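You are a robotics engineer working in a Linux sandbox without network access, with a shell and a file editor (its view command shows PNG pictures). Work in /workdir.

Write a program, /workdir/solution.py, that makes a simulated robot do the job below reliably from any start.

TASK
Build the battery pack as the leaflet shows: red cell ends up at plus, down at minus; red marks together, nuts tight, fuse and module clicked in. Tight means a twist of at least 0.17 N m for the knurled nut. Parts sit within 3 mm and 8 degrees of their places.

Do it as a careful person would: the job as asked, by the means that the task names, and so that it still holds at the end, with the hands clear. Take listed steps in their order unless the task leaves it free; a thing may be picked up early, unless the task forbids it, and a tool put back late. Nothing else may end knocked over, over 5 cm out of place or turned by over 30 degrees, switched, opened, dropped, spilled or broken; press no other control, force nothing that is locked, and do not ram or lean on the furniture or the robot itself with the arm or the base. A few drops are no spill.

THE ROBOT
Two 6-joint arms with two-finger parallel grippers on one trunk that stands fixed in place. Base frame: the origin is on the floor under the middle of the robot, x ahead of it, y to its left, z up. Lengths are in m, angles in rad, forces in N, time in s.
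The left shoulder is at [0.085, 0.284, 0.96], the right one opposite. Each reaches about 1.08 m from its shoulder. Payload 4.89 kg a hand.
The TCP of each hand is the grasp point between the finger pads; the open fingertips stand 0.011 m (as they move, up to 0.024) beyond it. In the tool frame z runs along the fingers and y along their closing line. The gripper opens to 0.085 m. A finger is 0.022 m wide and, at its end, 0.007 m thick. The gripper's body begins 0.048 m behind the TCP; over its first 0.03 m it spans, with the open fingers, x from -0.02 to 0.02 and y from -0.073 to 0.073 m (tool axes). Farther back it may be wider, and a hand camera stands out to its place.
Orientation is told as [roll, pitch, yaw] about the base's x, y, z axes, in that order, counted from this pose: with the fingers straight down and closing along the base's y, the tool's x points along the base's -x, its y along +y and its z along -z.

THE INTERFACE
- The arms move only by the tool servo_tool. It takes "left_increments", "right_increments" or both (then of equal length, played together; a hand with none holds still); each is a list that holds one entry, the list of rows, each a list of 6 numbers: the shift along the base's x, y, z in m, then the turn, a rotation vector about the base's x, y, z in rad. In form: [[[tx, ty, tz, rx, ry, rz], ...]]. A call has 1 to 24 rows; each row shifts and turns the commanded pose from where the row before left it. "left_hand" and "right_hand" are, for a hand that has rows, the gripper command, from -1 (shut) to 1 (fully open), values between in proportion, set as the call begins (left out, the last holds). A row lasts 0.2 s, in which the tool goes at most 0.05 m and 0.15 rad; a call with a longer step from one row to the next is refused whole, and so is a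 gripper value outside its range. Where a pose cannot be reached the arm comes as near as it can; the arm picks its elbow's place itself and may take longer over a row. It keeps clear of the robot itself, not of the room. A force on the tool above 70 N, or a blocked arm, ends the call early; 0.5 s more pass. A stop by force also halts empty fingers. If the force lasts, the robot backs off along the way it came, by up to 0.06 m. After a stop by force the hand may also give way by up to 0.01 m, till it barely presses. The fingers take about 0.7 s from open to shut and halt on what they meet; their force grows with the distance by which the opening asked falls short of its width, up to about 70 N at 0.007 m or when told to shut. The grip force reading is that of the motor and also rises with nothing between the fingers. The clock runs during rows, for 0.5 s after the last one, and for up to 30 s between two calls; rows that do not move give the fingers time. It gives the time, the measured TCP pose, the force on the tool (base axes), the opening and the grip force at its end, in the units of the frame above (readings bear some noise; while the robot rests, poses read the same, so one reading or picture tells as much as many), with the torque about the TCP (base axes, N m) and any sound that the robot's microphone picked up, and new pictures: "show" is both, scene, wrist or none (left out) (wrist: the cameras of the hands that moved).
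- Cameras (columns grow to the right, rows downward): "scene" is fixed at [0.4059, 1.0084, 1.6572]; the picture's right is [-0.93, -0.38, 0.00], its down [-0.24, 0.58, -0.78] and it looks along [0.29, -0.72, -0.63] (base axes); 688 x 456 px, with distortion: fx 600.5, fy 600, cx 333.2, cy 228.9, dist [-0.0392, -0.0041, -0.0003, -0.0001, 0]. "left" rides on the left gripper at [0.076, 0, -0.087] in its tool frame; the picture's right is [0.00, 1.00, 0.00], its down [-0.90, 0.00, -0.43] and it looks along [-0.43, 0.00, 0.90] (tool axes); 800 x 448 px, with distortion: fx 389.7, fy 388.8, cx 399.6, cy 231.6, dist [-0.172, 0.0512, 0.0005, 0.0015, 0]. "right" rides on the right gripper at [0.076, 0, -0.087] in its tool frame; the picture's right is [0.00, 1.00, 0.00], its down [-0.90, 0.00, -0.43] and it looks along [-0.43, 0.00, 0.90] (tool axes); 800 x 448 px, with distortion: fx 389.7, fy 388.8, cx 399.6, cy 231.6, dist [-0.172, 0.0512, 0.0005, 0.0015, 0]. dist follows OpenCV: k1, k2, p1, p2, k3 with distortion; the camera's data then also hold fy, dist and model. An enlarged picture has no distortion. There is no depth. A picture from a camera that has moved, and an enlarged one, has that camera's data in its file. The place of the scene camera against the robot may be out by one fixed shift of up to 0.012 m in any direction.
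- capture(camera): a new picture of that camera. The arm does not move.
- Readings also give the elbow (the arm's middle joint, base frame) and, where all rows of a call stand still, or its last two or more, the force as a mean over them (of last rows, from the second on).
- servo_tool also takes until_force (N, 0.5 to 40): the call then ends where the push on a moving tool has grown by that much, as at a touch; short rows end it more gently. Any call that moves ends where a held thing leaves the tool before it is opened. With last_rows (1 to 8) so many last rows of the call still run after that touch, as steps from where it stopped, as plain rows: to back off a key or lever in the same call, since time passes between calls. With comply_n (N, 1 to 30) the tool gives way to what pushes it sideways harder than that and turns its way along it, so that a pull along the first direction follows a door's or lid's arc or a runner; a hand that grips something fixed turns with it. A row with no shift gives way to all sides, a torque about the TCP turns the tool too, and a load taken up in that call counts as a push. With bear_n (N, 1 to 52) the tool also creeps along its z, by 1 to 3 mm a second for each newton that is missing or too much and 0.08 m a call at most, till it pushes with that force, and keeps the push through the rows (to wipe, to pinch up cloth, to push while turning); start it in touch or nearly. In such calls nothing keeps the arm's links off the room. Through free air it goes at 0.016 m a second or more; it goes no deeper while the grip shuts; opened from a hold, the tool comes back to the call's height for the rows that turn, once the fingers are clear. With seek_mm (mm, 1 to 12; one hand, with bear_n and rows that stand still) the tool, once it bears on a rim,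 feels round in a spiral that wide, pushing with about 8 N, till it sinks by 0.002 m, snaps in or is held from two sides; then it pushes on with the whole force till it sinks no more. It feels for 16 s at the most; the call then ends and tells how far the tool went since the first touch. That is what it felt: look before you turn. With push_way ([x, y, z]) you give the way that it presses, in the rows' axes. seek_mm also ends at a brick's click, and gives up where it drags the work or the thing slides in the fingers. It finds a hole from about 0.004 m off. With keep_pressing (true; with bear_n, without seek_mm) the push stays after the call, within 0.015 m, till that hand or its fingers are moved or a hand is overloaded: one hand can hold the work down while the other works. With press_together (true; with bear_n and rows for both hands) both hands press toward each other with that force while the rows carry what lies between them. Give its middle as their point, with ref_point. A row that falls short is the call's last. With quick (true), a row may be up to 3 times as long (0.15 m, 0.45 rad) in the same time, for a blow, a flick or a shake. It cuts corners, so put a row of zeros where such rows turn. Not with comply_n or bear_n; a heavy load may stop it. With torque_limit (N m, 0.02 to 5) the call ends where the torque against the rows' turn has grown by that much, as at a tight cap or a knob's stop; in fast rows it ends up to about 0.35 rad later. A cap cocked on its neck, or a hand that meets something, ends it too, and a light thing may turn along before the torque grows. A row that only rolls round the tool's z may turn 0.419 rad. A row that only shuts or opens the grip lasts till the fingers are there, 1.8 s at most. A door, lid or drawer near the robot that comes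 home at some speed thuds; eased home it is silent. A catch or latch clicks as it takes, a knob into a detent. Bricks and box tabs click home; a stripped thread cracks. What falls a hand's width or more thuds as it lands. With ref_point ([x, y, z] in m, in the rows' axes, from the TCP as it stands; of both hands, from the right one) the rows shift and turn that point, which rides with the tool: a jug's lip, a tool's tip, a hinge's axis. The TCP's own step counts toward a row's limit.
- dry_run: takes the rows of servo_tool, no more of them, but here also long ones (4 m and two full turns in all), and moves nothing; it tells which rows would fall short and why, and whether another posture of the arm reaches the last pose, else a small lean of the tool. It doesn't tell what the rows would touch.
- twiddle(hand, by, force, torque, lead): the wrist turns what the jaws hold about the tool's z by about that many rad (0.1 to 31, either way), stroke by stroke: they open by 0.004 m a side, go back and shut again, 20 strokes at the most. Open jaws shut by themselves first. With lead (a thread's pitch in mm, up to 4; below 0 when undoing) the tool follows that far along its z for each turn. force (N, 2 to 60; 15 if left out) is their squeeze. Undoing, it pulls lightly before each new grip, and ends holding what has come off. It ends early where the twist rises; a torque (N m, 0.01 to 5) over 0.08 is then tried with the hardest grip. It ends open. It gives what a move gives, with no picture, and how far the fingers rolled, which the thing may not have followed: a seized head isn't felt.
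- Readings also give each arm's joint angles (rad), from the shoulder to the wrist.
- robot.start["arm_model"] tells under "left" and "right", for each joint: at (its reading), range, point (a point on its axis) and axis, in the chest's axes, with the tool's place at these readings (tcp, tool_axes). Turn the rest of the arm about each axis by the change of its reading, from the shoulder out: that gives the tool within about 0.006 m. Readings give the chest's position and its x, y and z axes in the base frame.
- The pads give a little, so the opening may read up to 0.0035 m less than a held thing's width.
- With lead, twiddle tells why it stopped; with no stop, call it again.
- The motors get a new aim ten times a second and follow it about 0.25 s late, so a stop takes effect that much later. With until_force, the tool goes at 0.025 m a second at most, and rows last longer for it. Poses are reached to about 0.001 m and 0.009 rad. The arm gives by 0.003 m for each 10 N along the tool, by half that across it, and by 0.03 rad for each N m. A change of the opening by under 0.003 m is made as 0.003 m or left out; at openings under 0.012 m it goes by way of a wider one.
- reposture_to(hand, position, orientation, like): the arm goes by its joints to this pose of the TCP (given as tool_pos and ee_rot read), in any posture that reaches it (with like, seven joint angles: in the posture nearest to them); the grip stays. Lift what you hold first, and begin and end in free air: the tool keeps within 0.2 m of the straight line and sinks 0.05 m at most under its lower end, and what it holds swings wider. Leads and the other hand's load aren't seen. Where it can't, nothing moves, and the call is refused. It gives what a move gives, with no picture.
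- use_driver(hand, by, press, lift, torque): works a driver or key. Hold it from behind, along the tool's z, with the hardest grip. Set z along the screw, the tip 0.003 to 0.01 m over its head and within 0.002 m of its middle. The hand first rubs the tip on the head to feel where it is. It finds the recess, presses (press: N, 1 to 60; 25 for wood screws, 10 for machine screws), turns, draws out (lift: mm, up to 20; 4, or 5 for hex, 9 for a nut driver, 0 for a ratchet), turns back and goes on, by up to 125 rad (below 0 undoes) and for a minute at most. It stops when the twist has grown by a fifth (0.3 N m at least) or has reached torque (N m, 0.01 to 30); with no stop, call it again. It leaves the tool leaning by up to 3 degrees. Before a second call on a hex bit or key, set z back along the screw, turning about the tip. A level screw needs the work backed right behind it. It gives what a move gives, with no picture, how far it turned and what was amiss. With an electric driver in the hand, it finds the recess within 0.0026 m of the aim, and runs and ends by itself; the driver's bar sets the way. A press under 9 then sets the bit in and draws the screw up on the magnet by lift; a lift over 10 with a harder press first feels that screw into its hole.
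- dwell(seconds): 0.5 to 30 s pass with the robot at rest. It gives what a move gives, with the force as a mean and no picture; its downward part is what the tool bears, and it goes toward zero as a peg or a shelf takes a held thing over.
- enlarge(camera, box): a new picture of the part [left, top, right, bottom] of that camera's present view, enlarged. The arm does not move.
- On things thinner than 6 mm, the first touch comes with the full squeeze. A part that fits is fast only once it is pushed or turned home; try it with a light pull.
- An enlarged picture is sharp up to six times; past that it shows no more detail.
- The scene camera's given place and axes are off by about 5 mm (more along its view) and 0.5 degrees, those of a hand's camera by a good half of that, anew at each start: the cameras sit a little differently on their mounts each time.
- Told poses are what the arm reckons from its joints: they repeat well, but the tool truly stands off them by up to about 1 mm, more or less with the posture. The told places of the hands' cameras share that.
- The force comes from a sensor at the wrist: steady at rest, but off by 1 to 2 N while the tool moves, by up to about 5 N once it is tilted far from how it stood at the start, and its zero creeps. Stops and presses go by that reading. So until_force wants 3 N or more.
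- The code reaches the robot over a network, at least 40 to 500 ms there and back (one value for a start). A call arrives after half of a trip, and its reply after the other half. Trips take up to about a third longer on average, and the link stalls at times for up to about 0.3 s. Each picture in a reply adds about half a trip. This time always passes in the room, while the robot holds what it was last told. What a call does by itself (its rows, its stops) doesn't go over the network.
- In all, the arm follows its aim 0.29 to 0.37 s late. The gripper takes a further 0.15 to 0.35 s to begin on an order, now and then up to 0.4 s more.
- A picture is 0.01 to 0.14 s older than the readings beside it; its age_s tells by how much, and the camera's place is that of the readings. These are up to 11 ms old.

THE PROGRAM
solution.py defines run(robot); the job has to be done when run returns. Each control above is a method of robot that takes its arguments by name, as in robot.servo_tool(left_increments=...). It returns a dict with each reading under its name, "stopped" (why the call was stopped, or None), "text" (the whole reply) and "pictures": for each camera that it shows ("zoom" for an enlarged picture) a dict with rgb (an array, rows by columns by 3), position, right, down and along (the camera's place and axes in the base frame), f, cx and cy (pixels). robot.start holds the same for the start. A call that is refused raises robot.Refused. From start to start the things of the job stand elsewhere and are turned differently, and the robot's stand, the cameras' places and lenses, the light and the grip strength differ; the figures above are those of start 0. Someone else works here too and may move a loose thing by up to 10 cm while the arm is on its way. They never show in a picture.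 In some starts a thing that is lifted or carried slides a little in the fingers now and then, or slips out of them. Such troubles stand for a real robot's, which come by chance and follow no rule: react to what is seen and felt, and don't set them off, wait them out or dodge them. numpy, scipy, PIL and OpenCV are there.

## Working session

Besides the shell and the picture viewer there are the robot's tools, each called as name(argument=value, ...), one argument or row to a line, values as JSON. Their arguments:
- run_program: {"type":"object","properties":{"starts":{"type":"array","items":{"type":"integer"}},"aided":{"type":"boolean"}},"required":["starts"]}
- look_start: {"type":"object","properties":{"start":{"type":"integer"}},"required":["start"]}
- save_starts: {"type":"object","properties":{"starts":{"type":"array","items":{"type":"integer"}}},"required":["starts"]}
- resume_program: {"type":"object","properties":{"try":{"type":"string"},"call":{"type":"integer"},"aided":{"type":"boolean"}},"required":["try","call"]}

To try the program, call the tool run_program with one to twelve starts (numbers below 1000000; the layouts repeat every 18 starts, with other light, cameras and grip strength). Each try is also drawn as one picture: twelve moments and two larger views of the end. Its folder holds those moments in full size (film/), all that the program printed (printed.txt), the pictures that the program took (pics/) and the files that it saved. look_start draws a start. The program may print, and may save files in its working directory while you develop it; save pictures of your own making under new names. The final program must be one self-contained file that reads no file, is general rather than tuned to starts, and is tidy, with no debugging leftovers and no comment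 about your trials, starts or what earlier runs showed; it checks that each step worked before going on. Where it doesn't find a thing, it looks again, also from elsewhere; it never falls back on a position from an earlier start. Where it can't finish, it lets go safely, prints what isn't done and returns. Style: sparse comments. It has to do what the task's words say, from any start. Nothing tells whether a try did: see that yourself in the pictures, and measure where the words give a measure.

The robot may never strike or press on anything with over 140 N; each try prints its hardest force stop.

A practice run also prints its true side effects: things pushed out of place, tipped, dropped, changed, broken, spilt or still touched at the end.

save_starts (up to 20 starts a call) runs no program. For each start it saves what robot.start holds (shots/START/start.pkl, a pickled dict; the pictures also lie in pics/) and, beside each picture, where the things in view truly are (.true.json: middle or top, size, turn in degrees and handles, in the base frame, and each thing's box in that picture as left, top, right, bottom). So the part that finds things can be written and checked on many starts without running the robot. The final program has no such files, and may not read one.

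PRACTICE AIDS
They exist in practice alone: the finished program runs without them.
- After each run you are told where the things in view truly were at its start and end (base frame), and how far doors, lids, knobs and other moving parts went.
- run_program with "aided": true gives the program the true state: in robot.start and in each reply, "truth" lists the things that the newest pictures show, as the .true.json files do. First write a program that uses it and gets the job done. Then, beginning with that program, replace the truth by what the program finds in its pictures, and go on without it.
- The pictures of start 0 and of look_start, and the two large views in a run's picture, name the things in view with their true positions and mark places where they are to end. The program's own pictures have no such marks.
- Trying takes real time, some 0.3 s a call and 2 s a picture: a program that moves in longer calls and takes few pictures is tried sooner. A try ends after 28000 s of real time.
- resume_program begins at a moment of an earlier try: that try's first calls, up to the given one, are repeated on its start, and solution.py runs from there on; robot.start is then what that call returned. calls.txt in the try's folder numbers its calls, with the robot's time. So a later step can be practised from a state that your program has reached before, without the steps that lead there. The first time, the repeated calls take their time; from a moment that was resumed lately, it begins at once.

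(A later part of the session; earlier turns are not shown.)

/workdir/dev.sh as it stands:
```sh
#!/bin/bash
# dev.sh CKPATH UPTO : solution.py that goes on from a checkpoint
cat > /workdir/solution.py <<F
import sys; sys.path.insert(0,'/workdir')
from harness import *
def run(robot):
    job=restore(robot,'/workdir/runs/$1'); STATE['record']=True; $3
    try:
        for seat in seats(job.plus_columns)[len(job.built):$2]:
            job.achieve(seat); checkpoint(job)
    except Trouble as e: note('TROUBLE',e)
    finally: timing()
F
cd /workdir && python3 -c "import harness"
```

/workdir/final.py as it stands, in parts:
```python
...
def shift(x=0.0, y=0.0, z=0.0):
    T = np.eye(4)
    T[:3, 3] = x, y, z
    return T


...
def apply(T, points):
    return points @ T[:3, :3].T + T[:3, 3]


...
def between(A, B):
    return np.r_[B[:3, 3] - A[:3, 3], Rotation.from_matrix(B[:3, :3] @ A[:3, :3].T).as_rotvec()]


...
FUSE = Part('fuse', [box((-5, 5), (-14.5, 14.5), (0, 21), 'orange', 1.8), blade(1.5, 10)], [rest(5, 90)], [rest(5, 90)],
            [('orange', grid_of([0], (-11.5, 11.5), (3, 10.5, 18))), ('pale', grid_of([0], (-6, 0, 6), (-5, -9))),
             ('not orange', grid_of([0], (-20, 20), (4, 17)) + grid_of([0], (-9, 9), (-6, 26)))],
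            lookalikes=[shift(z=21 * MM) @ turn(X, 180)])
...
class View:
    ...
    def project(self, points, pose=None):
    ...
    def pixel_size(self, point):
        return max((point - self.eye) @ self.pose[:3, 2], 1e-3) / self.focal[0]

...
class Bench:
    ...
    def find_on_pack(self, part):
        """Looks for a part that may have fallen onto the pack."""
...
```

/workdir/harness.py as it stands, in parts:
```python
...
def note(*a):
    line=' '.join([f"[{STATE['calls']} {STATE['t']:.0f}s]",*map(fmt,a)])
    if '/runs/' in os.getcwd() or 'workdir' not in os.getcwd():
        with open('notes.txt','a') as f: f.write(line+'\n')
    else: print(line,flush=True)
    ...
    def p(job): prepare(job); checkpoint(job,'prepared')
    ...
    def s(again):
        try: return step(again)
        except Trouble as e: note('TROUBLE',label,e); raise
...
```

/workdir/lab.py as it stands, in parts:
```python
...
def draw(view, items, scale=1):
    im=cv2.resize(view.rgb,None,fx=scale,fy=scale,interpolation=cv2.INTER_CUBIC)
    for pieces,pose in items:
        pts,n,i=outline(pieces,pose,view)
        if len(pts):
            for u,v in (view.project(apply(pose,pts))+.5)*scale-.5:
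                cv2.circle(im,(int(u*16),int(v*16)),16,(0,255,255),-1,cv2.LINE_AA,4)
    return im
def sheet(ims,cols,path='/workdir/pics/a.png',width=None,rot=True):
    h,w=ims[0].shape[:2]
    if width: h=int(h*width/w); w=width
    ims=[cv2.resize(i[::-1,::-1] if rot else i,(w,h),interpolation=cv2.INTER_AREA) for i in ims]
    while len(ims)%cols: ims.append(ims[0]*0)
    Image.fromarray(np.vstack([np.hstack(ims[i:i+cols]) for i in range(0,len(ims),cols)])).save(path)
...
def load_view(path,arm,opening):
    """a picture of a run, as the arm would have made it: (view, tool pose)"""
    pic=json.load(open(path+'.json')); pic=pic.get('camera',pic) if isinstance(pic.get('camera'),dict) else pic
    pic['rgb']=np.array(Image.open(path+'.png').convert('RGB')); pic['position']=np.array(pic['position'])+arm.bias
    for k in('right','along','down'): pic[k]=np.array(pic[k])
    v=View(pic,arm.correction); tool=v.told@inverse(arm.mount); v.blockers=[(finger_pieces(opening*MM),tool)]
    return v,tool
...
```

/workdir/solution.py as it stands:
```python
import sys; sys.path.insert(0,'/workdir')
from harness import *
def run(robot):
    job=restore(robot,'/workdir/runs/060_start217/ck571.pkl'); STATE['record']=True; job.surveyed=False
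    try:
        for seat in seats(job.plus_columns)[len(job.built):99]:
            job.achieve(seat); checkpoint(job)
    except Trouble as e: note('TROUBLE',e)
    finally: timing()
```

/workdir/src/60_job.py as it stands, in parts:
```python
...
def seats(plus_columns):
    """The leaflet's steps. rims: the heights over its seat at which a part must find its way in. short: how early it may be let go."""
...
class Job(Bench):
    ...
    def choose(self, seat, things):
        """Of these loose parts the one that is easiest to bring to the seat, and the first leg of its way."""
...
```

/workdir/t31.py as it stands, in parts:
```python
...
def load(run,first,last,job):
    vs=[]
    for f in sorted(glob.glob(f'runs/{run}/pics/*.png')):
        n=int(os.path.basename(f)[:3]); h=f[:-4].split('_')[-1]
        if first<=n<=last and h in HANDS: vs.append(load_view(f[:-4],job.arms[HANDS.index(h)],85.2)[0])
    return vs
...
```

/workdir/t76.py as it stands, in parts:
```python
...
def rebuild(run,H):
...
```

```bash
cd /workdir; cut -c1-230 runs/062_start217/notes.txt
```

```text
[593 1270s] survey ((fuse 0.7585,0.2962,0.7539/90/-172) (module 0.6642,-0.0305,0.7539/90/-8))
[593 1270s] plan fuse 0.7585,0.2962,0.7539/90/-172 1.74 ((left 45 43 0.00) (left 45 35 3.20)) False
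[595 1277s] confirm fuse 0.61 [ 3.2  0.2  0.1 -1.3 -2.3 -1.7]
[598 1285s] closed 29.20 69.1 [-1.8  1.6  3.6]
[602 1293s]   regard 0.75 [ 14.   -1.3   3.4  -0.9 320.7  -0.2]
[602 1293s] pack 0.66 [-0.1  0.7 -0.1  0.   0.  -1. ]
[607 1302s]   regard 0.56 [3.7 0.5 7.4 0.6 3.8 0.4]
[607 1302s] pack 0.82 [-0.6  0.8 -0.1  0.  -0.  -3.9]
[609 1307s] side view 0.7823,-0.1443,0.9625/155/90 -6.87
[610 1310s] pack 0.96 [-0.2  0.4 -0.   0.1 -0.  -6. ]
[610 1310s]   aside 0.82 [-22.4  -0.6   3.8   2.5 349.6  -0.4]
[613 1316s] aligned [-0.8  0.   0.1 -4.8  1.  -1.5]
[615 1321s] side view 0.8420,-0.1275,0.9650/155/120 -4.44
[616 1326s] pack 0.92 [-0.1  0.4 -0.1 -0.1 -0.  -5.4]
[616 1326s]   aside 0.86 [-0.8 -0.   1.5  0.4 98.1  0.5]
[618 1329s] aligned [-0.2 -0.1  0.2 -1.8  1.  -0.8]
[619 1331s] sunk 7.50 [-0.2  0.5 11.1  1.2 -6.   1.1] [-1.9  2.8  9.6] [-2.8  3.5 -3.1]
[620 1332s]   bear 10 [-0.1  0.  -0.3 -0.  -2.  -0. ] [-1.4  2.5 10.5] None 
[621 1333s]   bear 4 [ 0.2 -0.1  0.1  1.3  7.   0.6] [-0.4  2.3  4.7] None 
[622 1350s]   bear 8 [ -1.   -0.1  -1.4   2.3 -21.    1.2] [ 3.6 -5.5 11.9] None 
[623 1352s]   bear 4 [ 0.4 -0.3  0.3  6.7 11.9  5.8] [ 0.6 -0.3  6.4] None 
[623 1352s] seek [ -0.7  -0.    9.8  11.5 -10.    8.5]
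[624 1355s]   bear 50 [ -1.3   0.3  -3.6 -17.8 -63.    3.9] [-4.1  3.1 50.2] None 
[625 1358s]   bear 4 [ 1.7 -0.2  1.6 11.4 72.1  6.1] [-0.7 -1.   3.7] None 
[625 1358s] plugged [ -2.    0.3   6.2  -6.5 -73.   12.9] None
[625 1358s] TROUBLE putting in the fuse the fuse does not go in
[634 1377s] board [-0.1  0.9  0.   0.   0.  -6. ]
[634 1377s] pack 0.96 [-0.   0.9 -0.   0.1 -0.  -2.6]
[634 1377s] seated 0.00 [0.  0.  1.2 0.  0.  0. ]
[636 1382s] board [-0.3  1.7  0.   0.   0.  -5. ]
[636 1382s] pack 1.00 [-0.3  1.7  0.   0.   0.  -2.7]
[636 1382s] seated 0.00 [ 0.   0.  -0.8  0.   0.   0. ]
[639 1392s] board [-0.9  1.1  0.   0.   0.  -6.2]
[639 1392s] pack 0.99 [-0.9  1.1  0.  -0.1 -0.  -2.7]
[639 1392s] seated 0.00 [0.  0.  2.4 0.  0.  0. ]
[641 1398s] board [ 0.4  1.7  0.   0.   0.  -6.7]
[641 1398s] pack 0.97 [ 0.4  1.7  0.   0.1  0.  -2.3]
[641 1398s] seated 0.00 [0. 0. 8. 0. 0. 0.]
[662 1430s] survey ((fuse 0.6895,-0.1495,0.7534/90/150) (module 0.6637,-0.0306,0.7542/90/-9))
[662 1430s] plan fuse 0.6895,-0.1495,0.7535/90/150 1.28 ((right 30 43 0.00) (right 30 35 1.60)) False
[665 1441s] confirm fuse 0.99 [-0.5 -0.1 -0.   0.6  0.7 -1.3]
[668 1449s] closed 28.90 68.8 [ 0.5 -3.4  0.6]
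[672 1458s]   regard 0.70 [ 0.5 -0.4  0.2  0.8 -0.9 -0.4]
[672 1458s] pack 0.96 [-0.3  1.1 -0.1  0.1  0.  -1.7]
[677 1465s]   regard 0.76 [-0.4  0.   0.1 -0.9 -2.3  0.5]
[677 1465s] pack 0.93 [ 0.1  1.2 -0.1  0.2  0.1 -2.6]
[679 1471s] side view 0.8120,0.1026,0.9648/155/-105 -4.68
[680 1475s] pack 0.93 [-0.9 -0.4 -0.   0.1  0.1 -2.6]
[680 1475s]   aside 0.93 [-0.   0.4  0.4 -2.4 31.   1.7]
[683 1480s] aligned [-0.2 -0.5  0.3 -7.5 -1.9  3.5]
[684 1481s] sunk 7.50 [-0.2  0.4 10.5  8.4 -2.1 -3. ] [-2.5 -2.9  5.1] [2.6 0.8 2.3]
[685 1482s]   bear 10 [-0.2  0.6 -1.1 -0.  -4.  -0. ] [-1.7 -3.3  7.6] None 
[686 1486s] SOUND {'heard': 'snap'}
[686 1486s]   bear 50 [ -1.4  -0.1  -9.9 -10.5 -52.9  -1.6] [-4.9 -4.1 49.2] snap 
[687 1489s]   bear 4 [ 0.9 -0.3  0.7 -2.4 28.   5.3] [ 0.7 -0.6  2.8] None 
[687 1489s] plugged [ -1.8   0.9  -0.5  -2.2 -59.   -4.3] snap
[690 1492s] pack 0.94 [ 0.1  1.3  0.   0.2  0.  -1.7]
[690 1492s] seated 0.58 [ 0.   0.1 -0.  -4.2 -0.7 -0.2]
[693 1500s] press touch [ 0.3  0.1 -0.1  3.  -3.   0. ] [-0.3 -2.   2.2] True
[694 1503s]   bear 50 [ -0.4  -0.2  -0.9   9.  -19.    0.1] [-0.1 -0.9 48.2] None 
[695 1506s]   bear 4 [-0.3 -0.4  0.3 -9.  22.  -0.1] [-0.6 -2.3  4.6] None 
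[695 1506s] pressed -1.01
[696 1508s] CHECKPOINT 
[696 1508s] plan module 0.6637,-0.0306,0.7545/90/-9 13.26 ((right 90 48 0.00) (right 90 48 0.00)) 0.6794,-0.1495,0.7545/90/-60
[698 1511s] confirm module 0.58 [ 0.9  0.  -0.  -0.7 -0.8 15.2]
[701 1519s] closed 34.00 69.2 [-1.  -2.1  1.1]
[704 1524s]   regard 0.86 [-1.2 -0.4 -0.1  1.4 -0.8 -0.9]
[706 1529s] set down [ 0.1  0.1  0.3  1.2 -0.2  1.2]
[709 1532s] confirm module 0.93 [-0.3  0.5  0.  -5.2 -3.5  0. ]
[709 1532s] plan module 0.6793,-0.1489,0.7548/90/-60 1.35 ((right 30 48 0.00) (right 30 40 4.90)) False
[711 1536s] confirm module 0.92 [ 0.5 -0.4 -0.   2.2  2.2  2.7]
[714 1543s] closed 34.00 69.4 [-1.6 -1.8  1.2]
[717 1550s]   regard 0.79 [ 0.8  0.   0.  -1.1 -0.9  0.9]
[717 1550s] pack 0.92 [-0.1  1.4 -0.   0.1  0.1 -2.1]
[722 1558s]   regard 0.69 [-0.3  0.3  0.3 -0.5  1.   0.4]
[722 1558s] pack 0.93 [ 0.2  1.5  0.1  0.2  0.1 -3.1]
[724 1564s] side view 0.8115,0.0827,0.9675/155/-105 -4.84
[725 1568s] pack 0.97 [-0.7  0.5  0.1  0.1  0.1 -3.6]
[725 1568s]   aside 0.91 [ 0.4 -0.4 -0.3 -3.  -3.6 -1.2]
[726 1571s] aligned [ 0.   0.2  0.2  0.2 -1.8 -0.3]
[727 1572s] sunk 7.50 [-0.   0.1  9.7 -0.2 -0.2  0.3] [-1.6 -3.4  3.1] [ 3.6 -1.   2.9]
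[728 1575s] SOUND {'heard': 'snap'}
[728 1575s]   bear 50 [  -0.9    0.5  -15.9   -0.9 -103.    -9. ] [-3.2 -5.5 47.9] snap 
[729 1578s]   bear 4 [ 1.2 -0.1  1.2  3.1 43.   0.7] [ 2.7 -1.6  4.4] None 
[729 1578s] plugged [  -0.9    0.6   -6.2   -1.1 -103.2   -8.7] snap
[732 1582s] pack 0.90 [-0.   1.3  0.1  0.2  0.  -1.9]
[732 1582s] seated 0.87 [ 0.   0.   0.7  1.1 -1.  -0.4]
[735 1590s] press touch [ 0.1  0.2 -0.5  0.   4.  -2. ] [-1.3 -1.9  1.8] True
[736 1593s]   bear 50 [-1.1  0.1 -0.5 -0.  -8.   2. ] [-1.9 -2.7 49.9] None 
[737 1596s]   bear 4 [-0.5 -0.4  0.4  0.  18.   0. ] [ 1.4 -2.9  5.3] None 
[737 1596s] pressed -1.01
[738 1598s] CHECKPOINT 
[738 1598s] REAL {'servo_tool': [125, 706, 362], 'capture': [34, 25, 0], 'enlarge': [8, 7, 0]} cpu 34
```

```bash
cd /workdir && ls runs/062_start217/fits | grep -E "^06(10|16)|^0595" ; cat > t79.py <<'E'
from lab import *
run=sys.argv[1]; ims=[]
for n in sys.argv[2:]:
    fs=[pickle.load(open(f,'rb')) for f in sorted(glob.glob(f'runs/{run}/fits/{int(n):04d}_*'))]
    fs=[f for f in fs if f[0] in('fuse','module')]
    print(n,[(round(f[-1][1],2),np.round(between(fs[0][2],f[-1][0])/MM,1)[[0,2,4]].tolist()) for f in fs])
    f=max(fs,key=lambda f:f[-1][1]); v=f[3][0]; p=f[-1][0]
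    sc=int(round(v.pixel_size(p[:3,3])/MM*16)); c=(v.project(apply(p,np.array([0,0,.008])))*sc).astype(int)
    for it in([],[(f[1],p)]):
        im=np.pad(draw(v,it,sc),((400,400),(400,400),(0,0)))[c[1]:c[1]+800,c[0]+150:c[0]+650]; ims.append((255*(im/255.)**.6).astype(np.uint8))
sheet(ims,4,width=400)
E
python3 t79.py 062_start217 610 616 680 725
```

```text
0610_0_locate_pack_other.pkl
0610_1_<genexpr>_fuse.pkl
0610_2_<genexpr>_fuse.pkl
0610_3_<genexpr>_fuse.pkl
0610_4_<genexpr>_fuse.pkl
0610_5_<genexpr>_fuse.pkl
0610_6_<genexpr>_fuse.pkl
0610_7_<genexpr>_fuse.pkl
0610_8_<genexpr>_fuse.pkl
0616_0_locate_pack_other.pkl
0616_1_<genexpr>_fuse.pkl
0616_2_<genexpr>_fuse.pkl
0616_3_<genexpr>_fuse.pkl
0616_4_<genexpr>_fuse.pkl
0616_5_<genexpr>_fuse.pkl
0616_6_<genexpr>_fuse.pkl
0616_7_<genexpr>_fuse.pkl
0616_8_<genexpr>_fuse.pkl
610 [(0.0, [0.0, 0.0, 0.0]), (0.34, [2.8, -11.9, -261.0]), (0.3, [2.7, -10.3, -236.9]), (0.28, [-16.3, 2.5, 1.2]), (0.23, [-20.4, 1.8, 323.4]), (0.82, [-22.7, 4.1, 376.1]), (0.82, [-23.2, 4.3, 402.5]), (0.82, [-22.4, 3.8, 349.6])]
616 [(0.8, [-0.1, 1.0, 2.8]), (0.85, [-0.7, 1.5, 76.2]), (0.75, [-0.5, 1.4, 54.2]), (0.86, [-0.8, 1.5, 98.1]), (0.13, [1.9, -1.2, -25.8]), (0.84, [-0.7, 1.5, 76.5]), (0.86, [-0.8, 1.5, 97.7]), (0.75, [-0.5, 1.4, 54.4])]
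680 [(0.81, [0.0, 0.1, 3.5]), (0.88, [-0.1, 0.1, 25.1]), (0.84, [-0.2, -0.1, 47.3]), (0.81, [0.0, 0.1, 3.5]), (0.86, [0.1, 0.4, 9.3]), (0.93, [-0.0, 0.4, 31.0]), (0.86, [0.1, 0.4, 9.3]), (0.75, [0.2, 0.3, -14.9])]
725 [(0.91, [0.4, -0.1, -2.3]), (0.91, [0.4, -0.1, -2.4]), (0.85, [0.5, -0.1, -14.2]), (0.84, [0.1, -0.1, 22.6]), (0.87, [0.4, -0.2, -4.2]), (0.91, [0.4, -0.3, -3.6]), (0.87, [0.0, -0.4, 21.2]), (0.84, [0.5, -0.3, -15.9])]
```

View /workdir/pics/a.png

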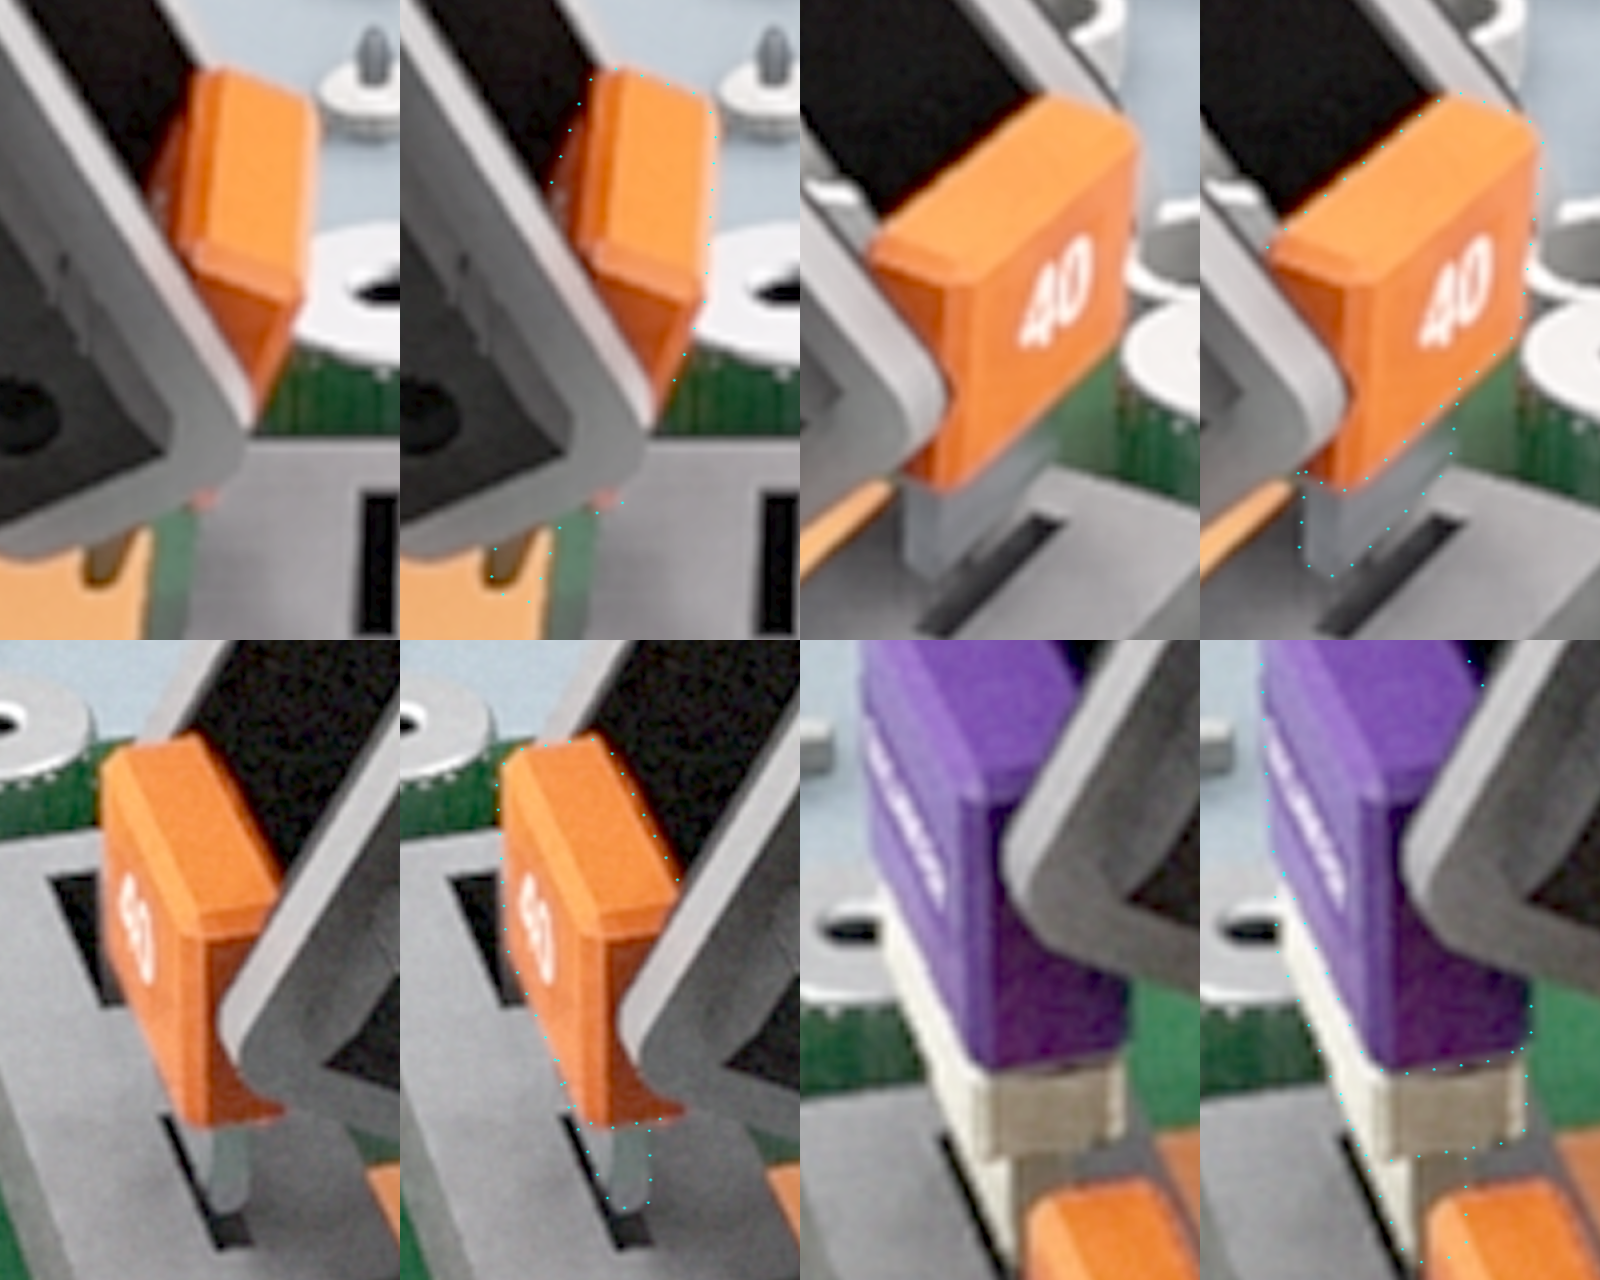

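```bash
cd /workdir && cat >> harness.py <<'E'

def blind_once():
    """the first side view is thrown away"""
    real=Job.regard_aside
    def once(job,arm,pack):
        Job.regard_aside=real; note('INJECTED no side view'); arm.grasp=shift(-.013,0,-.01)@arm.grasp; return 0
    Job.regard_aside=once
E
./dev.sh 060_start217/ck571.pkl 17 "job.surveyed=False; blind_once()"
```

```text
(no output)
```

resume_program(
  try="060_start217",
  call=571,
)

```text
start 217: the program ran to its end; ended at 1528 s after 142 calls; force stops 0; side effects: none; picture: runs/063_start217/film.png
truly, at the start (base frame, m): battery cell middle [0.65, 0.29, 0.785], turned -115.0 degrees; battery cell middle [0.65, 0.235, 0.785], turned -90.0 degrees; battery cell middle [0.65, 0.18, 0.785], turned -65.0 degrees; battery cell middle [0.661, 0.101, 0.785], turned 94.0 degrees; battery cell middle [0.69, 0.318, 0.785], turned 18.0 degrees; battery cell middle [0.742, 0.233, 0.785], turned 113.0 degrees; battery cell middle [0.698, 0.154, 0.785], turned 18.0 degrees; battery cell middle [0.701, 0.052, 0.785], turned -103.0 degrees; nylon sleeve middle [0.718, 0.104, 0.763], turned -92.0 degrees; side guard middle [0.861, -0.195, 0.788], turned -90.0 degrees; nylon sleeve middle [0.613, 0.311, 0.763], turned 61.0 degrees; side guard middle [0.861, -0.325, 0.788], turned -90.0 degrees; cell spacer middle [0.785, -0.26, 0.768], turned -90.0 degrees; contact plate middle [0.668, -0.26, 0.768], turned -90.0 degrees; knurled nut middle [0.659, 0.051, 0.756], turned -125.0 degrees; knurled nut middle [0.607, 0.226, 0.756], turned 121.0 degrees
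truly, at the end (base frame, m): battery cell middle [0.802, -0.07, 0.789], turned 129.0 degrees; battery cell middle [0.758, 0.009, 0.789], turned 37.0 degrees; battery cell middle [0.802, 0.009, 0.789], turned -43.0 degrees; battery cell middle [0.757, -0.069, 0.789], turned -34.0 degrees; nylon sleeve middle [0.779, -0.098, 0.791], turned -77.0 degrees; side guard middle [0.74, -0.03, 0.789], turned -91.0 degrees; nylon sleeve middle [0.781, 0.038, 0.791], turned 60.0 degrees; side guard middle [0.82, -0.03, 0.789], turned 90.0 degrees; cell spacer middle [0.78, -0.03, 0.814], turned -90.0 degrees; contact plate middle [0.78, -0.029, 0.834], turned -91.0 degrees; knurled nut middle [0.779, -0.098, 0.835], turned 66.0 degrees; knurled nut middle [0.78, 0.038, 0.835], turned 27.0 degrees; blade fuse middle [0.78, -0.008, 0.848], turned 90.0 degrees; balance module middle [0.675, -0.033, 0.756], turned 83.0 degrees; cell holder middle [0.78, -0.03, 0.793], turned -90.0 degrees; battery project board middle [0.795, -0.03, 0.753], turned -90.0 degrees
While putting in the fuse: the fuse does not sit in its place.
```

```bash
cd /workdir; cut -c1-230 runs/063_start217/notes.txt
```

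```text
[593 1268s] survey ((fuse 0.7584,0.2974,0.7542/90/-168) (module 0.6642,-0.0311,0.7541/90/-6))
[593 1268s] plan fuse 0.7584,0.2974,0.7542/90/-168 1.74 ((left 45 43 0.00) (left 45 35 3.20)) False
[595 1274s] confirm fuse 0.65 [  3.1  -0.9   0.   -1.   -1.3 -55.7]
[598 1281s] closed 29.20 69.3 [-1.1  1.8  3.5]
[602 1289s]   regard 0.42 [-0.8 -0.   0.1  0.2 -1.5 -0.3]
[602 1289s] pack 0.77 [-0.1  0.6 -0.   0.  -0.  -1. ]
[607 1297s]   regard 0.73 [ -0.4   0.4  -1.9  -1.1 -80.    0.1]
[607 1297s] pack 0.73 [-0.2  0.5 -0.1  0.  -0.  -2.2]
[607 1297s] INJECTED no side view
[608 1300s] aligned [ 0.1  0.2 -0.1 -0.1  3.9 -2.2]
[609 1301s] sunk 7.50 [-0.1 -0.1  7.8  0.1 -3.9  2.2] [-0.5  2.2  3.7] [-2.9  4.3 -2.8]
[610 1304s]   bear 50 [ -1.3   0.2  -7.8  -6.5 -91.    1.5] [-3.7  3.  49.9] None 
[611 1308s]   bear 4 [  2.1   0.8   2.5  10.5 101.1  -2.9] [2.  1.  3.9] None 
[611 1308s] plugged [ -1.4   0.1  -0.2  -6.5 -92.9   2.6] None
[614 1311s] pack 0.83 [ 0.   0.8  0.   0.  -0.  -1. ]
[614 1311s] seated 0.00 [ 0.   0.  14.8  0.   0.   0. ]
[618 1322s] board [ -0.2   0.7   0.    0.    0.  -10.3]
[618 1322s] pack 0.87 [-0.2  0.8 -0.   0.1  0.  -2.7]
[618 1322s] seated 0.08 [ 0.  -0.   5.4 -0.1  0.3  0. ]
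[620 1327s] board [ -0.8   0.6   0.    0.    0.  -10.7]
[620 1327s] pack 0.85 [-0.9  0.5  0.  -0.   0.  -2.6]
[620 1327s] seated 0.00 [ 0.   0.  11.2  0.   0.   0. ]
[623 1336s] board [-0.3  0.3  0.   0.   0.  -9.1]
[623 1336s] pack 0.89 [-0.3  0.3  0.  -0.1 -0.  -2.9]
[623 1336s] seated 0.00 [ 0.  -0.  14.7 -0.1  0.4 -0.1]
[625 1343s] board [-0.3  0.7  0.   0.   0.  -9.6]
[625 1343s] pack 0.90 [-0.4  0.7  0.1  0.1  0.1 -2.6]
[625 1343s] seated 0.00 [0.  0.  3.2 0.  0.  0. ]
[625 1343s] TROUBLE putting in the fuse the fuse does not sit in its place
[627 1346s] board [ -0.5   0.7   0.    0.    0.  -11.5]
[627 1346s] pack 0.89 [-0.6  0.6  0.   0.1  0.  -3. ]
[627 1346s] seated 0.00 [ 0.   0.  14.9 -0.   0.1  0. ]
[629 1351s] board [ -0.2   0.6   0.    0.    0.  -11. ]
[629 1351s] pack 0.87 [-0.2  0.6 -0.   0.  -0.  -2.8]
[629 1351s] seated 0.00 [-0.   0.  13.3  0.   2.2 -0.1]
[632 1360s] board [ -0.4   0.3   0.    0.    0.  -11.1]
[632 1360s] pack 0.85 [-0.5  0.3 -0.  -0.1 -0.  -2.4]
[632 1360s] seated 0.00 [ 0.   0.  -1.2  0.   0.   0. ]
[634 1367s] board [ -0.4   0.5   0.    0.    0.  -11.3]
[634 1367s] pack 0.84 [-0.5  0.7 -0.   0.1  0.  -1.8]
[634 1367s] seated 0.25 [ 0.   0.   2.9 -0.7  0.  -0. ]
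[656 1399s] tumbled fuse ()
[663 1418s] on pack fuse 0.91 0.8113,-0.0069,0.8330/90/-2
[663 1418s] survey ((module 0.6635,-0.0308,0.7542/90/-8) (fuse 0.8113,-0.0069,0.8330/90/-2))
[663 1418s] plan fuse 0.8113,-0.0069,0.8330/90/-2 12.99 ((right 90 43 0.00) (right 90 43 0.00)) 0.6894,-0.1495,0.7535/90/-90
[665 1425s] confirm fuse 0.82 [ 0.   0.3  0.   2.9 -0.6 24.3]
[668 1433s] closed 28.90 69.3 [-1.5 -2.2  1.1]
[671 1438s]   regard 0.75 [-0.5 -0.  -0.1  0.1  1.8 -0.1]
[673 1444s] set down [ 0.1 -0.2  0.5 -0.3  1.4  1.4]
[676 1447s] confirm fuse 0.88 [-0.1 -0.6 -0.   2.9  0.5  0.2]
[676 1447s] plan fuse 0.6894,-0.1503,0.7540/90/-90 1.16 ((right 30 43 0.00) (right 30 35 1.60)) False
[678 1451s] confirm fuse 0.86 [ 0.  -1.3 -0.  -0.   0.5  4. ]
[681 1458s] closed 28.90 69.7 [-2.1 -1.4  1.1]
[684 1465s]   regard 0.83 [ 1.2 -0.   0.2  0.4 -1.7 -0.2]
[684 1465s] pack 0.85 [-0.3  0.8  0.   0.1  0.  -1.9]
[688 1471s]   regard 0.78 [ -0.3  -0.5   0.1  -0.5 -77.8   0.4]
[688 1471s] pack 0.82 [ 0.2  0.4  0.   0.3  0.1 -3.4]
[690 1476s] side view 0.8117,0.1021,0.9647/155/-105 -4.41
[691 1480s] pack 0.94 [-0.7 -0.6  0.   0.2  0.  -4.7]
[691 1480s]   aside 0.93 [ 1.4  0.5 -0.1 -2.1 99.9  3.5]
[694 1486s] aligned [-0.2 -0.2  0.4  2.8 -5.7 -0.1]
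[696 1490s] side view 0.8117,0.1022,0.9649/155/-105 -5.07
[697 1494s] pack 0.93 [-0.9 -0.2  0.   0.2  0.  -4.8]
[697 1494s]   aside 0.92 [ 0.  -0.  -0.4  0.   4.4 -0. ]
[700 1499s] aligned [ 0.4  0.2  0.1  6.3 -1.1  1. ]
[701 1500s] sunk 7.50 [-0.3 -0.1 10.2 -4.6 -3.9 -2. ] [-1.3 -2.9  5.1] [ 2.6 -0.6  2.5]
[702 1502s]   bear 10 [-0.1  0.2 -0.4 -0.  -4.   1. ] [-1.5 -3.3  7.8] None 
[703 1505s] SOUND {'heard': 'snap'}
[703 1505s]   bear 50 [ -0.7   0.7 -11.5   3.7 -63.   -6.2] [-1.  -4.7 49.5] snap 
[704 1508s]   bear 4 [ 1.8 -0.2  1.2  6.4 57.9  8.9] [ 1.3 -1.5  4.4] None 
[704 1508s] plugged [ -1.1   0.8  -1.7  -0.9 -70.9  -7.4] snap
[707 1512s] pack 0.82 [-0.3  0.6  0.1  0.2  0.  -1.7]
[707 1512s] seated 0.69 [ 0.  -0.1  0.3  2.6  0.2  0.3]
[710 1520s] press touch [ 0.5  0.  -0.5 -5.  -3.  -0. ] [-0.8 -2.2  1.9] True
[711 1523s]   bear 50 [-0.4 -0.2 -0.4  3.  -9.   0. ] [-2.8 -2.8 50. ] None 
[712 1526s]   bear 4 [-0.5 -0.4  0.4 -6.  18.  -0. ] [-0.3 -2.7  4.4] None 
[712 1526s] pressed -0.91
[713 1528s] CHECKPOINT 
[713 1528s] REAL {'servo_tool': [98, 418, 292], 'capture': [31, 21, 0], 'enlarge': [13, 9, 0]} cpu 30
```

```bash
cd /workdir && cat > t80.py <<'E'
from t76 import *
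job=rebuild('060_start217',None); L,R=job.arms; d='runs/060_start217/pics/'
S=seats(job.plus_columns); job.built=[(s.part,s.pose) for s in S[:16]]; job.loose=[]; job.surveyed=True
views=[load_view(d+n,L,85)[0] for n in('656_zoom','659_zoom','662_zoom')]
job.close_ups=lambda *a:views
job.find_on_pack(FUSE); c=job.choose(S[16],job.loose); print(c and (c[0].cost,[(g.arm.name,g.hold.lean,g.opening) for g in c[0].grabs]))
E
python3 t80.py; python3 build.py go; rm -rf src_bak_064; cp -r src src_bak_064; head -30 solution.py
```

```text
[0 0s] on pack fuse 0.94 0.7783,-0.0075,0.8484/90/-1
(np.float64(12.906013670300077), [('right', 90, 43), ('right', 90, 43)])
undefined: set()
never used: set()
2276 lines; longest 155
"""Builds the battery pack: cells, sleeves, spacer, guards, contact plate, nuts, fuse and module."""
import copy
import functools
import itertools
from collections import Counter, namedtuple

import cv2
import numpy as np
from scipy import ndimage
from scipy.spatial import ConvexHull, cKDTree
from scipy.spatial.transform import Rotation

MM = 0.001
X, Y, Z = np.eye(3)
HANDS = ('left', 'right')


# ---------------------------------------------------------------- poses (4 x 4 matrices)

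def unit(v):
    return v / np.linalg.norm(v)


def shift(x=0.0, y=0.0, z=0.0):
    T = np.eye(4)
    T[:3, 3] = x, y, z
    return T


def turn(axis, degrees):
```

run_program(
  starts=[235,239,247,252,254],
)

```text
start 235: the program ran to its end; ended at 1335 s after 679 calls; force stops 0; side effects: none; picture: runs/064_start235/film.png
truly, at the start (base frame, m): battery cell middle [0.65, 0.29, 0.785], turned -115.0 degrees; battery cell middle [0.65, 0.235, 0.785], turned -90.0 degrees; battery cell middle [0.65, 0.18, 0.785], turned -65.0 degrees; battery cell middle [0.661, 0.101, 0.785], turned 94.0 degrees; battery cell middle [0.69, 0.318, 0.785], turned 18.0 degrees; battery cell middle [0.742, 0.233, 0.785], turned 113.0 degrees; battery cell middle [0.698, 0.154, 0.785], turned 18.0 degrees; battery cell middle [0.701, 0.052, 0.785], turned -103.0 degrees; nylon sleeve middle [0.718, 0.104, 0.763], turned -92.0 degrees; side guard middle [0.861, -0.195, 0.788], turned -90.0 degrees; nylon sleeve middle [0.613, 0.311, 0.763], turned 61.0 degrees; side guard middle [0.861, -0.325, 0.788], turned -90.0 degrees; cell spacer middle [0.785, -0.26, 0.768], turned -90.0 degrees; contact plate middle [0.668, -0.26, 0.768], turned -90.0 degrees; knurled nut middle [0.659, 0.051, 0.756], turned -125.0 degrees; knurled nut middle [0.607, 0.226, 0.756], turned 121.0 degrees
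truly, at the end (base frame, m): battery cell middle [0.801, -0.069, 0.789], turned 131.0 degrees; battery cell middle [0.802, 0.009, 0.789], turned -43.0 degrees; battery cell middle [0.757, -0.069, 0.789], turned -34.0 degrees; nylon sleeve middle [0.78, -0.098, 0.791], turned -91.0 degrees; side guard middle [0.74, -0.03, 0.789], turned -90.0 degrees; nylon sleeve middle [0.781, 0.038, 0.791], turned 60.0 degrees; cell spacer middle [0.78, -0.03, 0.814], turned -90.0 degrees; contact plate middle [0.78, -0.03, 0.834], turned -91.0 degrees; knurled nut middle [0.78, -0.098, 0.835], turned 87.0 degrees; knurled nut middle [0.78, 0.038, 0.835], turned 27.0 degrees; blade fuse middle [0.78, -0.009, 0.848], turned 91.0 degrees; balance module middle [0.779, -0.049, 0.854], turned 90.0 degrees
While putting in the cell at x -22, y -39: the right arm was stopped: stopped in row 3 (right hand): the held thing left the tool; the commanded pose is now the measured one.
The battery pack is built.

start 239: the program ran to its end; ended at 1434 s after 643 calls; force stops 0; side effects: none; picture: runs/064_start239/film.png
truly, at the start (base frame, m): battery cell middle [0.681, 0.347, 0.785], turned 86.0 degrees; battery cell middle [0.614, 0.248, 0.785], turned 162.0 degrees; battery cell middle [0.672, 0.221, 0.785], turned 43.0 degrees; battery cell middle [0.687, 0.087, 0.785], turned 106.0 degrees; battery cell middle [0.736, 0.292, 0.785], turned 125.0 degrees; battery cell middle [0.735, 0.241, 0.785], turned 88.0 degrees; battery cell middle [0.734, 0.167, 0.785], turned -95.0 degrees; battery cell middle [0.71, 0.125, 0.785], turned -90.0 degrees; nylon sleeve middle [0.828, 0.18, 0.763], turned 24.0 degrees; side guard middle [0.861, -0.195, 0.788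], turned -90.0 degrees; nylon sleeve middle [0.613, 0.067, 0.763], turned 24.0 degrees; side guard middle [0.861, -0.325, 0.788], turned -90.0 degrees; cell spacer middle [0.785, -0.26, 0.768], turned -90.0 degrees; contact plate middle [0.678, -0.229, 0.768], turned 86.0 degrees; knurled nut middle [0.598, 0.175, 0.752], turned -162.0 degrees; knurled nut middle [0.702, 0.038, 0.756], turned 22.0 degrees
truly, at the end (base frame, m): battery cell middle [0.757, -0.069, 0.789], turned -13.0 degrees; battery cell middle [0.801, -0.069, 0.789], turned 118.0 degrees; nylon sleeve middle [0.78, -0.098, 0.791], turned 38.0 degrees; side guard middle [0.739, -0.029, 0.789], turned -90.0 degrees; side guard middle [0.82, -0.031, 0.789], turned 90.0 degrees; cell spacer middle [0.78, -0.03, 0.814], turned -90.0 degrees; contact plate middle [0.78, -0.03, 0.834], turned -91.0 degrees; knurled nut middle [0.779, -0.098, 0.835], turned 136.0 degrees; knurled nut middle [0.78, 0.038, 0.835], turned -55.0 degrees; blade fuse middle [0.78, -0.009, 0.848], turned 90.0 degrees; balance module middle [0.779, -0.05, 0.854], turned 90.0 degrees
The battery pack is built.

start 247: the program ran to its end; ended at 1487 s after 704 calls; force stops 0; side effects: none; picture: runs/064_start247/film.png
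truly, at the start (base frame, m): battery cell middle [0.671, 0.429, 0.785], turned -108.0 degrees; battery cell middle [0.66, 0.322, 0.785], turned 11.0 degrees; battery cell middle [0.7, 0.28, 0.785], turned -65.0 degrees; battery cell middle [0.728, 0.201, 0.785], turned 177.0 degrees; battery cell middle [0.773, 0.43, 0.785], turned -119.0 degrees; battery cell middle [0.76, 0.335, 0.785], turned -65.0 degrees; battery cell middle [0.76, 0.28, 0.785], turned -115.0 degrees; battery cell middle [0.795, 0.195, 0.785], turned 96.0 degrees; nylon sleeve middle [0.735, 0.162, 0.763], turned -159.0 degrees; side guard middle [0.911, -0.095, 0.788], turned -90.0 degrees; nylon sleeve middle [0.741, 0.465, 0.747], turned 0.0 degrees; side guard middle [0.911, -0.225, 0.788], turned -90.0 degrees; cell spacer middle [0.835, -0.16, 0.768], turned -90.0 degrees; contact plate middle [0.698, -0.139, 0.768], turned -85.0 degrees; knurled nut middle [0.881, 0.311, 0.756], turned 106.0 degrees; knurled nut middle [0.881, 0.247, 0.756], turned 106.0 degrees
truly, at the end (base frame, m): battery cell middle [0.808, 0.031, 0.789], turned -72.0 degrees; battery cell middle [0.852, 0.109, 0.789], turned 170.0 degrees; nylon sleeve middle [0.83, 0.138, 0.791], turned -144.0 degrees; side guard middle [0.79, 0.071, 0.789], turned -90.0 degrees; nylon sleeve middle [0.83, 0.003, 0.791], turned 134.0 degrees; side guard middle [0.87, 0.071, 0.789], turned -90.0 degrees; cell spacer middle [0.83, 0.07, 0.814], turned -90.0 degrees; contact plate middle [0.83, 0.07, 0.834], turned -91.0 degrees; knurled nut middle [0.83, 0.002, 0.835], turned -17.0 degrees; knurled nut middle [0.83, 0.138, 0.835], turned 19.0 degrees; blade fuse middle [0.83, 0.091, 0.848], turned 90.0 degrees; balance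 module middle [0.829, 0.051, 0.854], turned 91.0 degrees
While putting in the nut at y 68: the nut is not where it was.
The battery pack is built.

start 252: the program ran to its end; ended at 1486 s after 678 calls; force stops 0; side effects: none; picture: runs/064_start252/film.png
truly, at the start (base frame, m): battery cell middle [0.7, 0.34, 0.785], turned -115.0 degrees; battery cell middle [0.7, 0.285, 0.785], turned -90.0 degrees; battery cell middle [0.677, 0.211, 0.785], turned 82.0 degrees; battery cell middle [0.738, 0.097, 0.785], turned -156.0 degrees; battery cell middle [0.778, 0.365, 0.785], turned 163.0 degrees; battery cell middle [0.76, 0.285, 0.785], turned -65.0 degrees; battery cell middle [0.76, 0.23, 0.785], turned -115.0 degrees; battery cell middle [0.76, 0.175, 0.785], turned -90.0 degrees; nylon sleeve middle [0.712, 0.409, 0.753], turned 157.0 degrees; side guard middle [0.911, -0.145, 0.788], turned -90.0 degrees; nylon sleeve middle [0.754, -0.013, 0.763], turned 175.0 degrees; side guard middle [0.911, -0.275, 0.788], turned -90.0 degrees; cell spacer middle [0.819, -0.269, 0.766], turned -92.0 degrees; contact plate middle [0.718, -0.21, 0.768], turned -90.0 degrees; knurled nut middle [0.648, 0.089, 0.752], turned 131.0 degrees; knurled nut middle [0.847, 0.207, 0.756], turned -17.0 degrees
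truly, at the end (base frame, m): battery cell middle [0.808, -0.018, 0.789], turned -120.0 degrees; nylon sleeve middle [0.83, 0.088, 0.791], turned 141.0 degrees; side guard middle [0.79, 0.021, 0.789], turned -90.0 degrees; nylon sleeve middle [0.83, -0.047, 0.791], turned 163.0 degrees; cell spacer middle [0.83, 0.021, 0.814], turned 90.0 degrees; contact plate middle [0.83, 0.021, 0.834], turned -90.0 degrees; knurled nut middle [0.83, -0.047, 0.835], turned 19.0 degrees; knurled nut middle [0.83, 0.089, 0.835], turned -82.0 degrees; blade fuse middle [0.83, 0.041, 0.848], turned 91.0 degrees; balance module middle [0.83, 0.002, 0.854], turned 91.0 degrees
The battery pack is built.

start 254: the program ran to its end; ended at 1549 s after 743 calls; force stops 0; side effects: none; picture: runs/064_start254/film.png
truly, at the start (base frame, m): battery cell middle [0.644, 0.228, 0.785], turned -25.0 degrees; battery cell middle [0.608, 0.167, 0.785], turned 22.0 degrees; battery cell middle [0.636, 0.05, 0.785], turned -148.0 degrees; battery cell middle [0.629, -0.006, 0.785], turned -61.0 degrees; battery cell middle [0.74, 0.184, 0.785], turned -148.0 degrees; battery cell middle [0.71, 0.135, 0.785], turned -65.0 degrees; battery cell middle [0.71, 0.08, 0.785], turned -115.0 degrees; battery cell middle [0.678, 0.025, 0.785], turned -13.0 degrees; nylon sleeve middle [0.809, 0.248, 0.763], turned 133.0 degrees; side guard middle [0.861, -0.295, 0.788], turned -90.0 degrees; nylon sleeve middle [0.615, -0.133, 0.763], turned -169.0 degrees; side guard middle [0.861, -0.425, 0.788], turned -90.0 degrees; cell spacer middle [0.792, -0.345, 0.768], turned 99.0 degrees; contact plate middle [0.654, -0.358, 0.768], turned -77.0 degrees; knurled nut middle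 [0.823, 0.192, 0.756], turned -75.0 degrees; knurled nut middle [0.614, 0.097, 0.756], turned 149.0 degrees
truly, at the end (base frame, m): battery cell middle [0.757, -0.168, 0.789], turned 12.0 degrees; nylon sleeve middle [0.779, -0.197, 0.791], turned 165.0 degrees; side guard middle [0.74, -0.13, 0.789], turned 90.0 degrees; nylon sleeve middle [0.779, -0.061, 0.791], turned 174.0 degrees; cell spacer middle [0.779, -0.13, 0.814], turned -90.0 degrees; contact plate middle [0.78, -0.13, 0.834], turned -91.0 degrees; knurled nut middle [0.78, -0.198, 0.835], turned 174.0 degrees; knurled nut middle [0.78, -0.062, 0.835], turned 73.0 degrees; blade fuse middle [0.78, -0.108, 0.848], turned 90.0 degrees; balance module middle [0.779, -0.148, 0.854], turned 90.0 degrees
While putting in the spacer: the right arm was stopped: stopped in row 2 (right hand): the held thing left the tool; the commanded pose is now the measured one.
While putting in the module: the right arm was stopped: stopped in row 10 (right hand): the held thing left the tool; the commanded pose is now the measured one.
The battery pack is built.
```

```bash
cd /workdir && ls && wc -l solution.py && md5sum solution.py && ls src_bak_064 | head -30
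```

```text
__pycache__
bp.py
build.py
corr1.pkl
data
dev.py
dev.sh
exp1.py
exp2.py
final.py
fits
full.sh
harness.py
kin.py
lab.py
lg.sh
m1.py
m2.py
m3.py
mkdata.py
mont.py
pics
rect.py
runs
sf.py
shots
solution.py
src
src_bak_024
src_bak_030
src_bak_042
src_bak_043
src_bak_048
src_bak_050
src_bak_053
src_bak_060
src_bak_064
start0
t1.py
t10.py
t11.py
t12.py
t13.py
t14.py
t15.py
t16.py
t17.py
t18.py
t19.py
t2.py
t20.py
t21.py
t22.py
t23.py
t24.py
t25.py
t26.py
t27.py
t28.py
t29.py
t3.py
t30.py
t31.py
t32.py
t33.py
t34.py
t35.py
t36.py
t37.py
t38.py
t39.py
t4.py
t40.py
t41.py
t42.py
t43.py
t44.py
t45.py
t46.py
t47.py
t48.py
t49.py
t5.py
t50.py
t51.py
t52.py
t53.py
t54.py
t55.py
t56.py
t57.py
t58.py
t59.py
t6.py
t60.py
t61.py
t62.py
t63.py
t64.py
t65.py
t66.py
t67.py
t68.py
t69.py
t7.py
t70.py
t71.py
t72.py
t73.py
t74.py
t75.py
t76.py
t77.py
t78.py
t79.py
t8.py
t80.py
t9.py
tsurvey.py
2276 solution.py
c207b0d6c4a26c4eb78f50f73a6c8e5d  solution.py
10_geometry.py
20_parts.py
25_holds.py
30_vision.py
35_find.py
38_reach.py
40_arm.py
45_plan.py
50_bench.py
60_job.py
```

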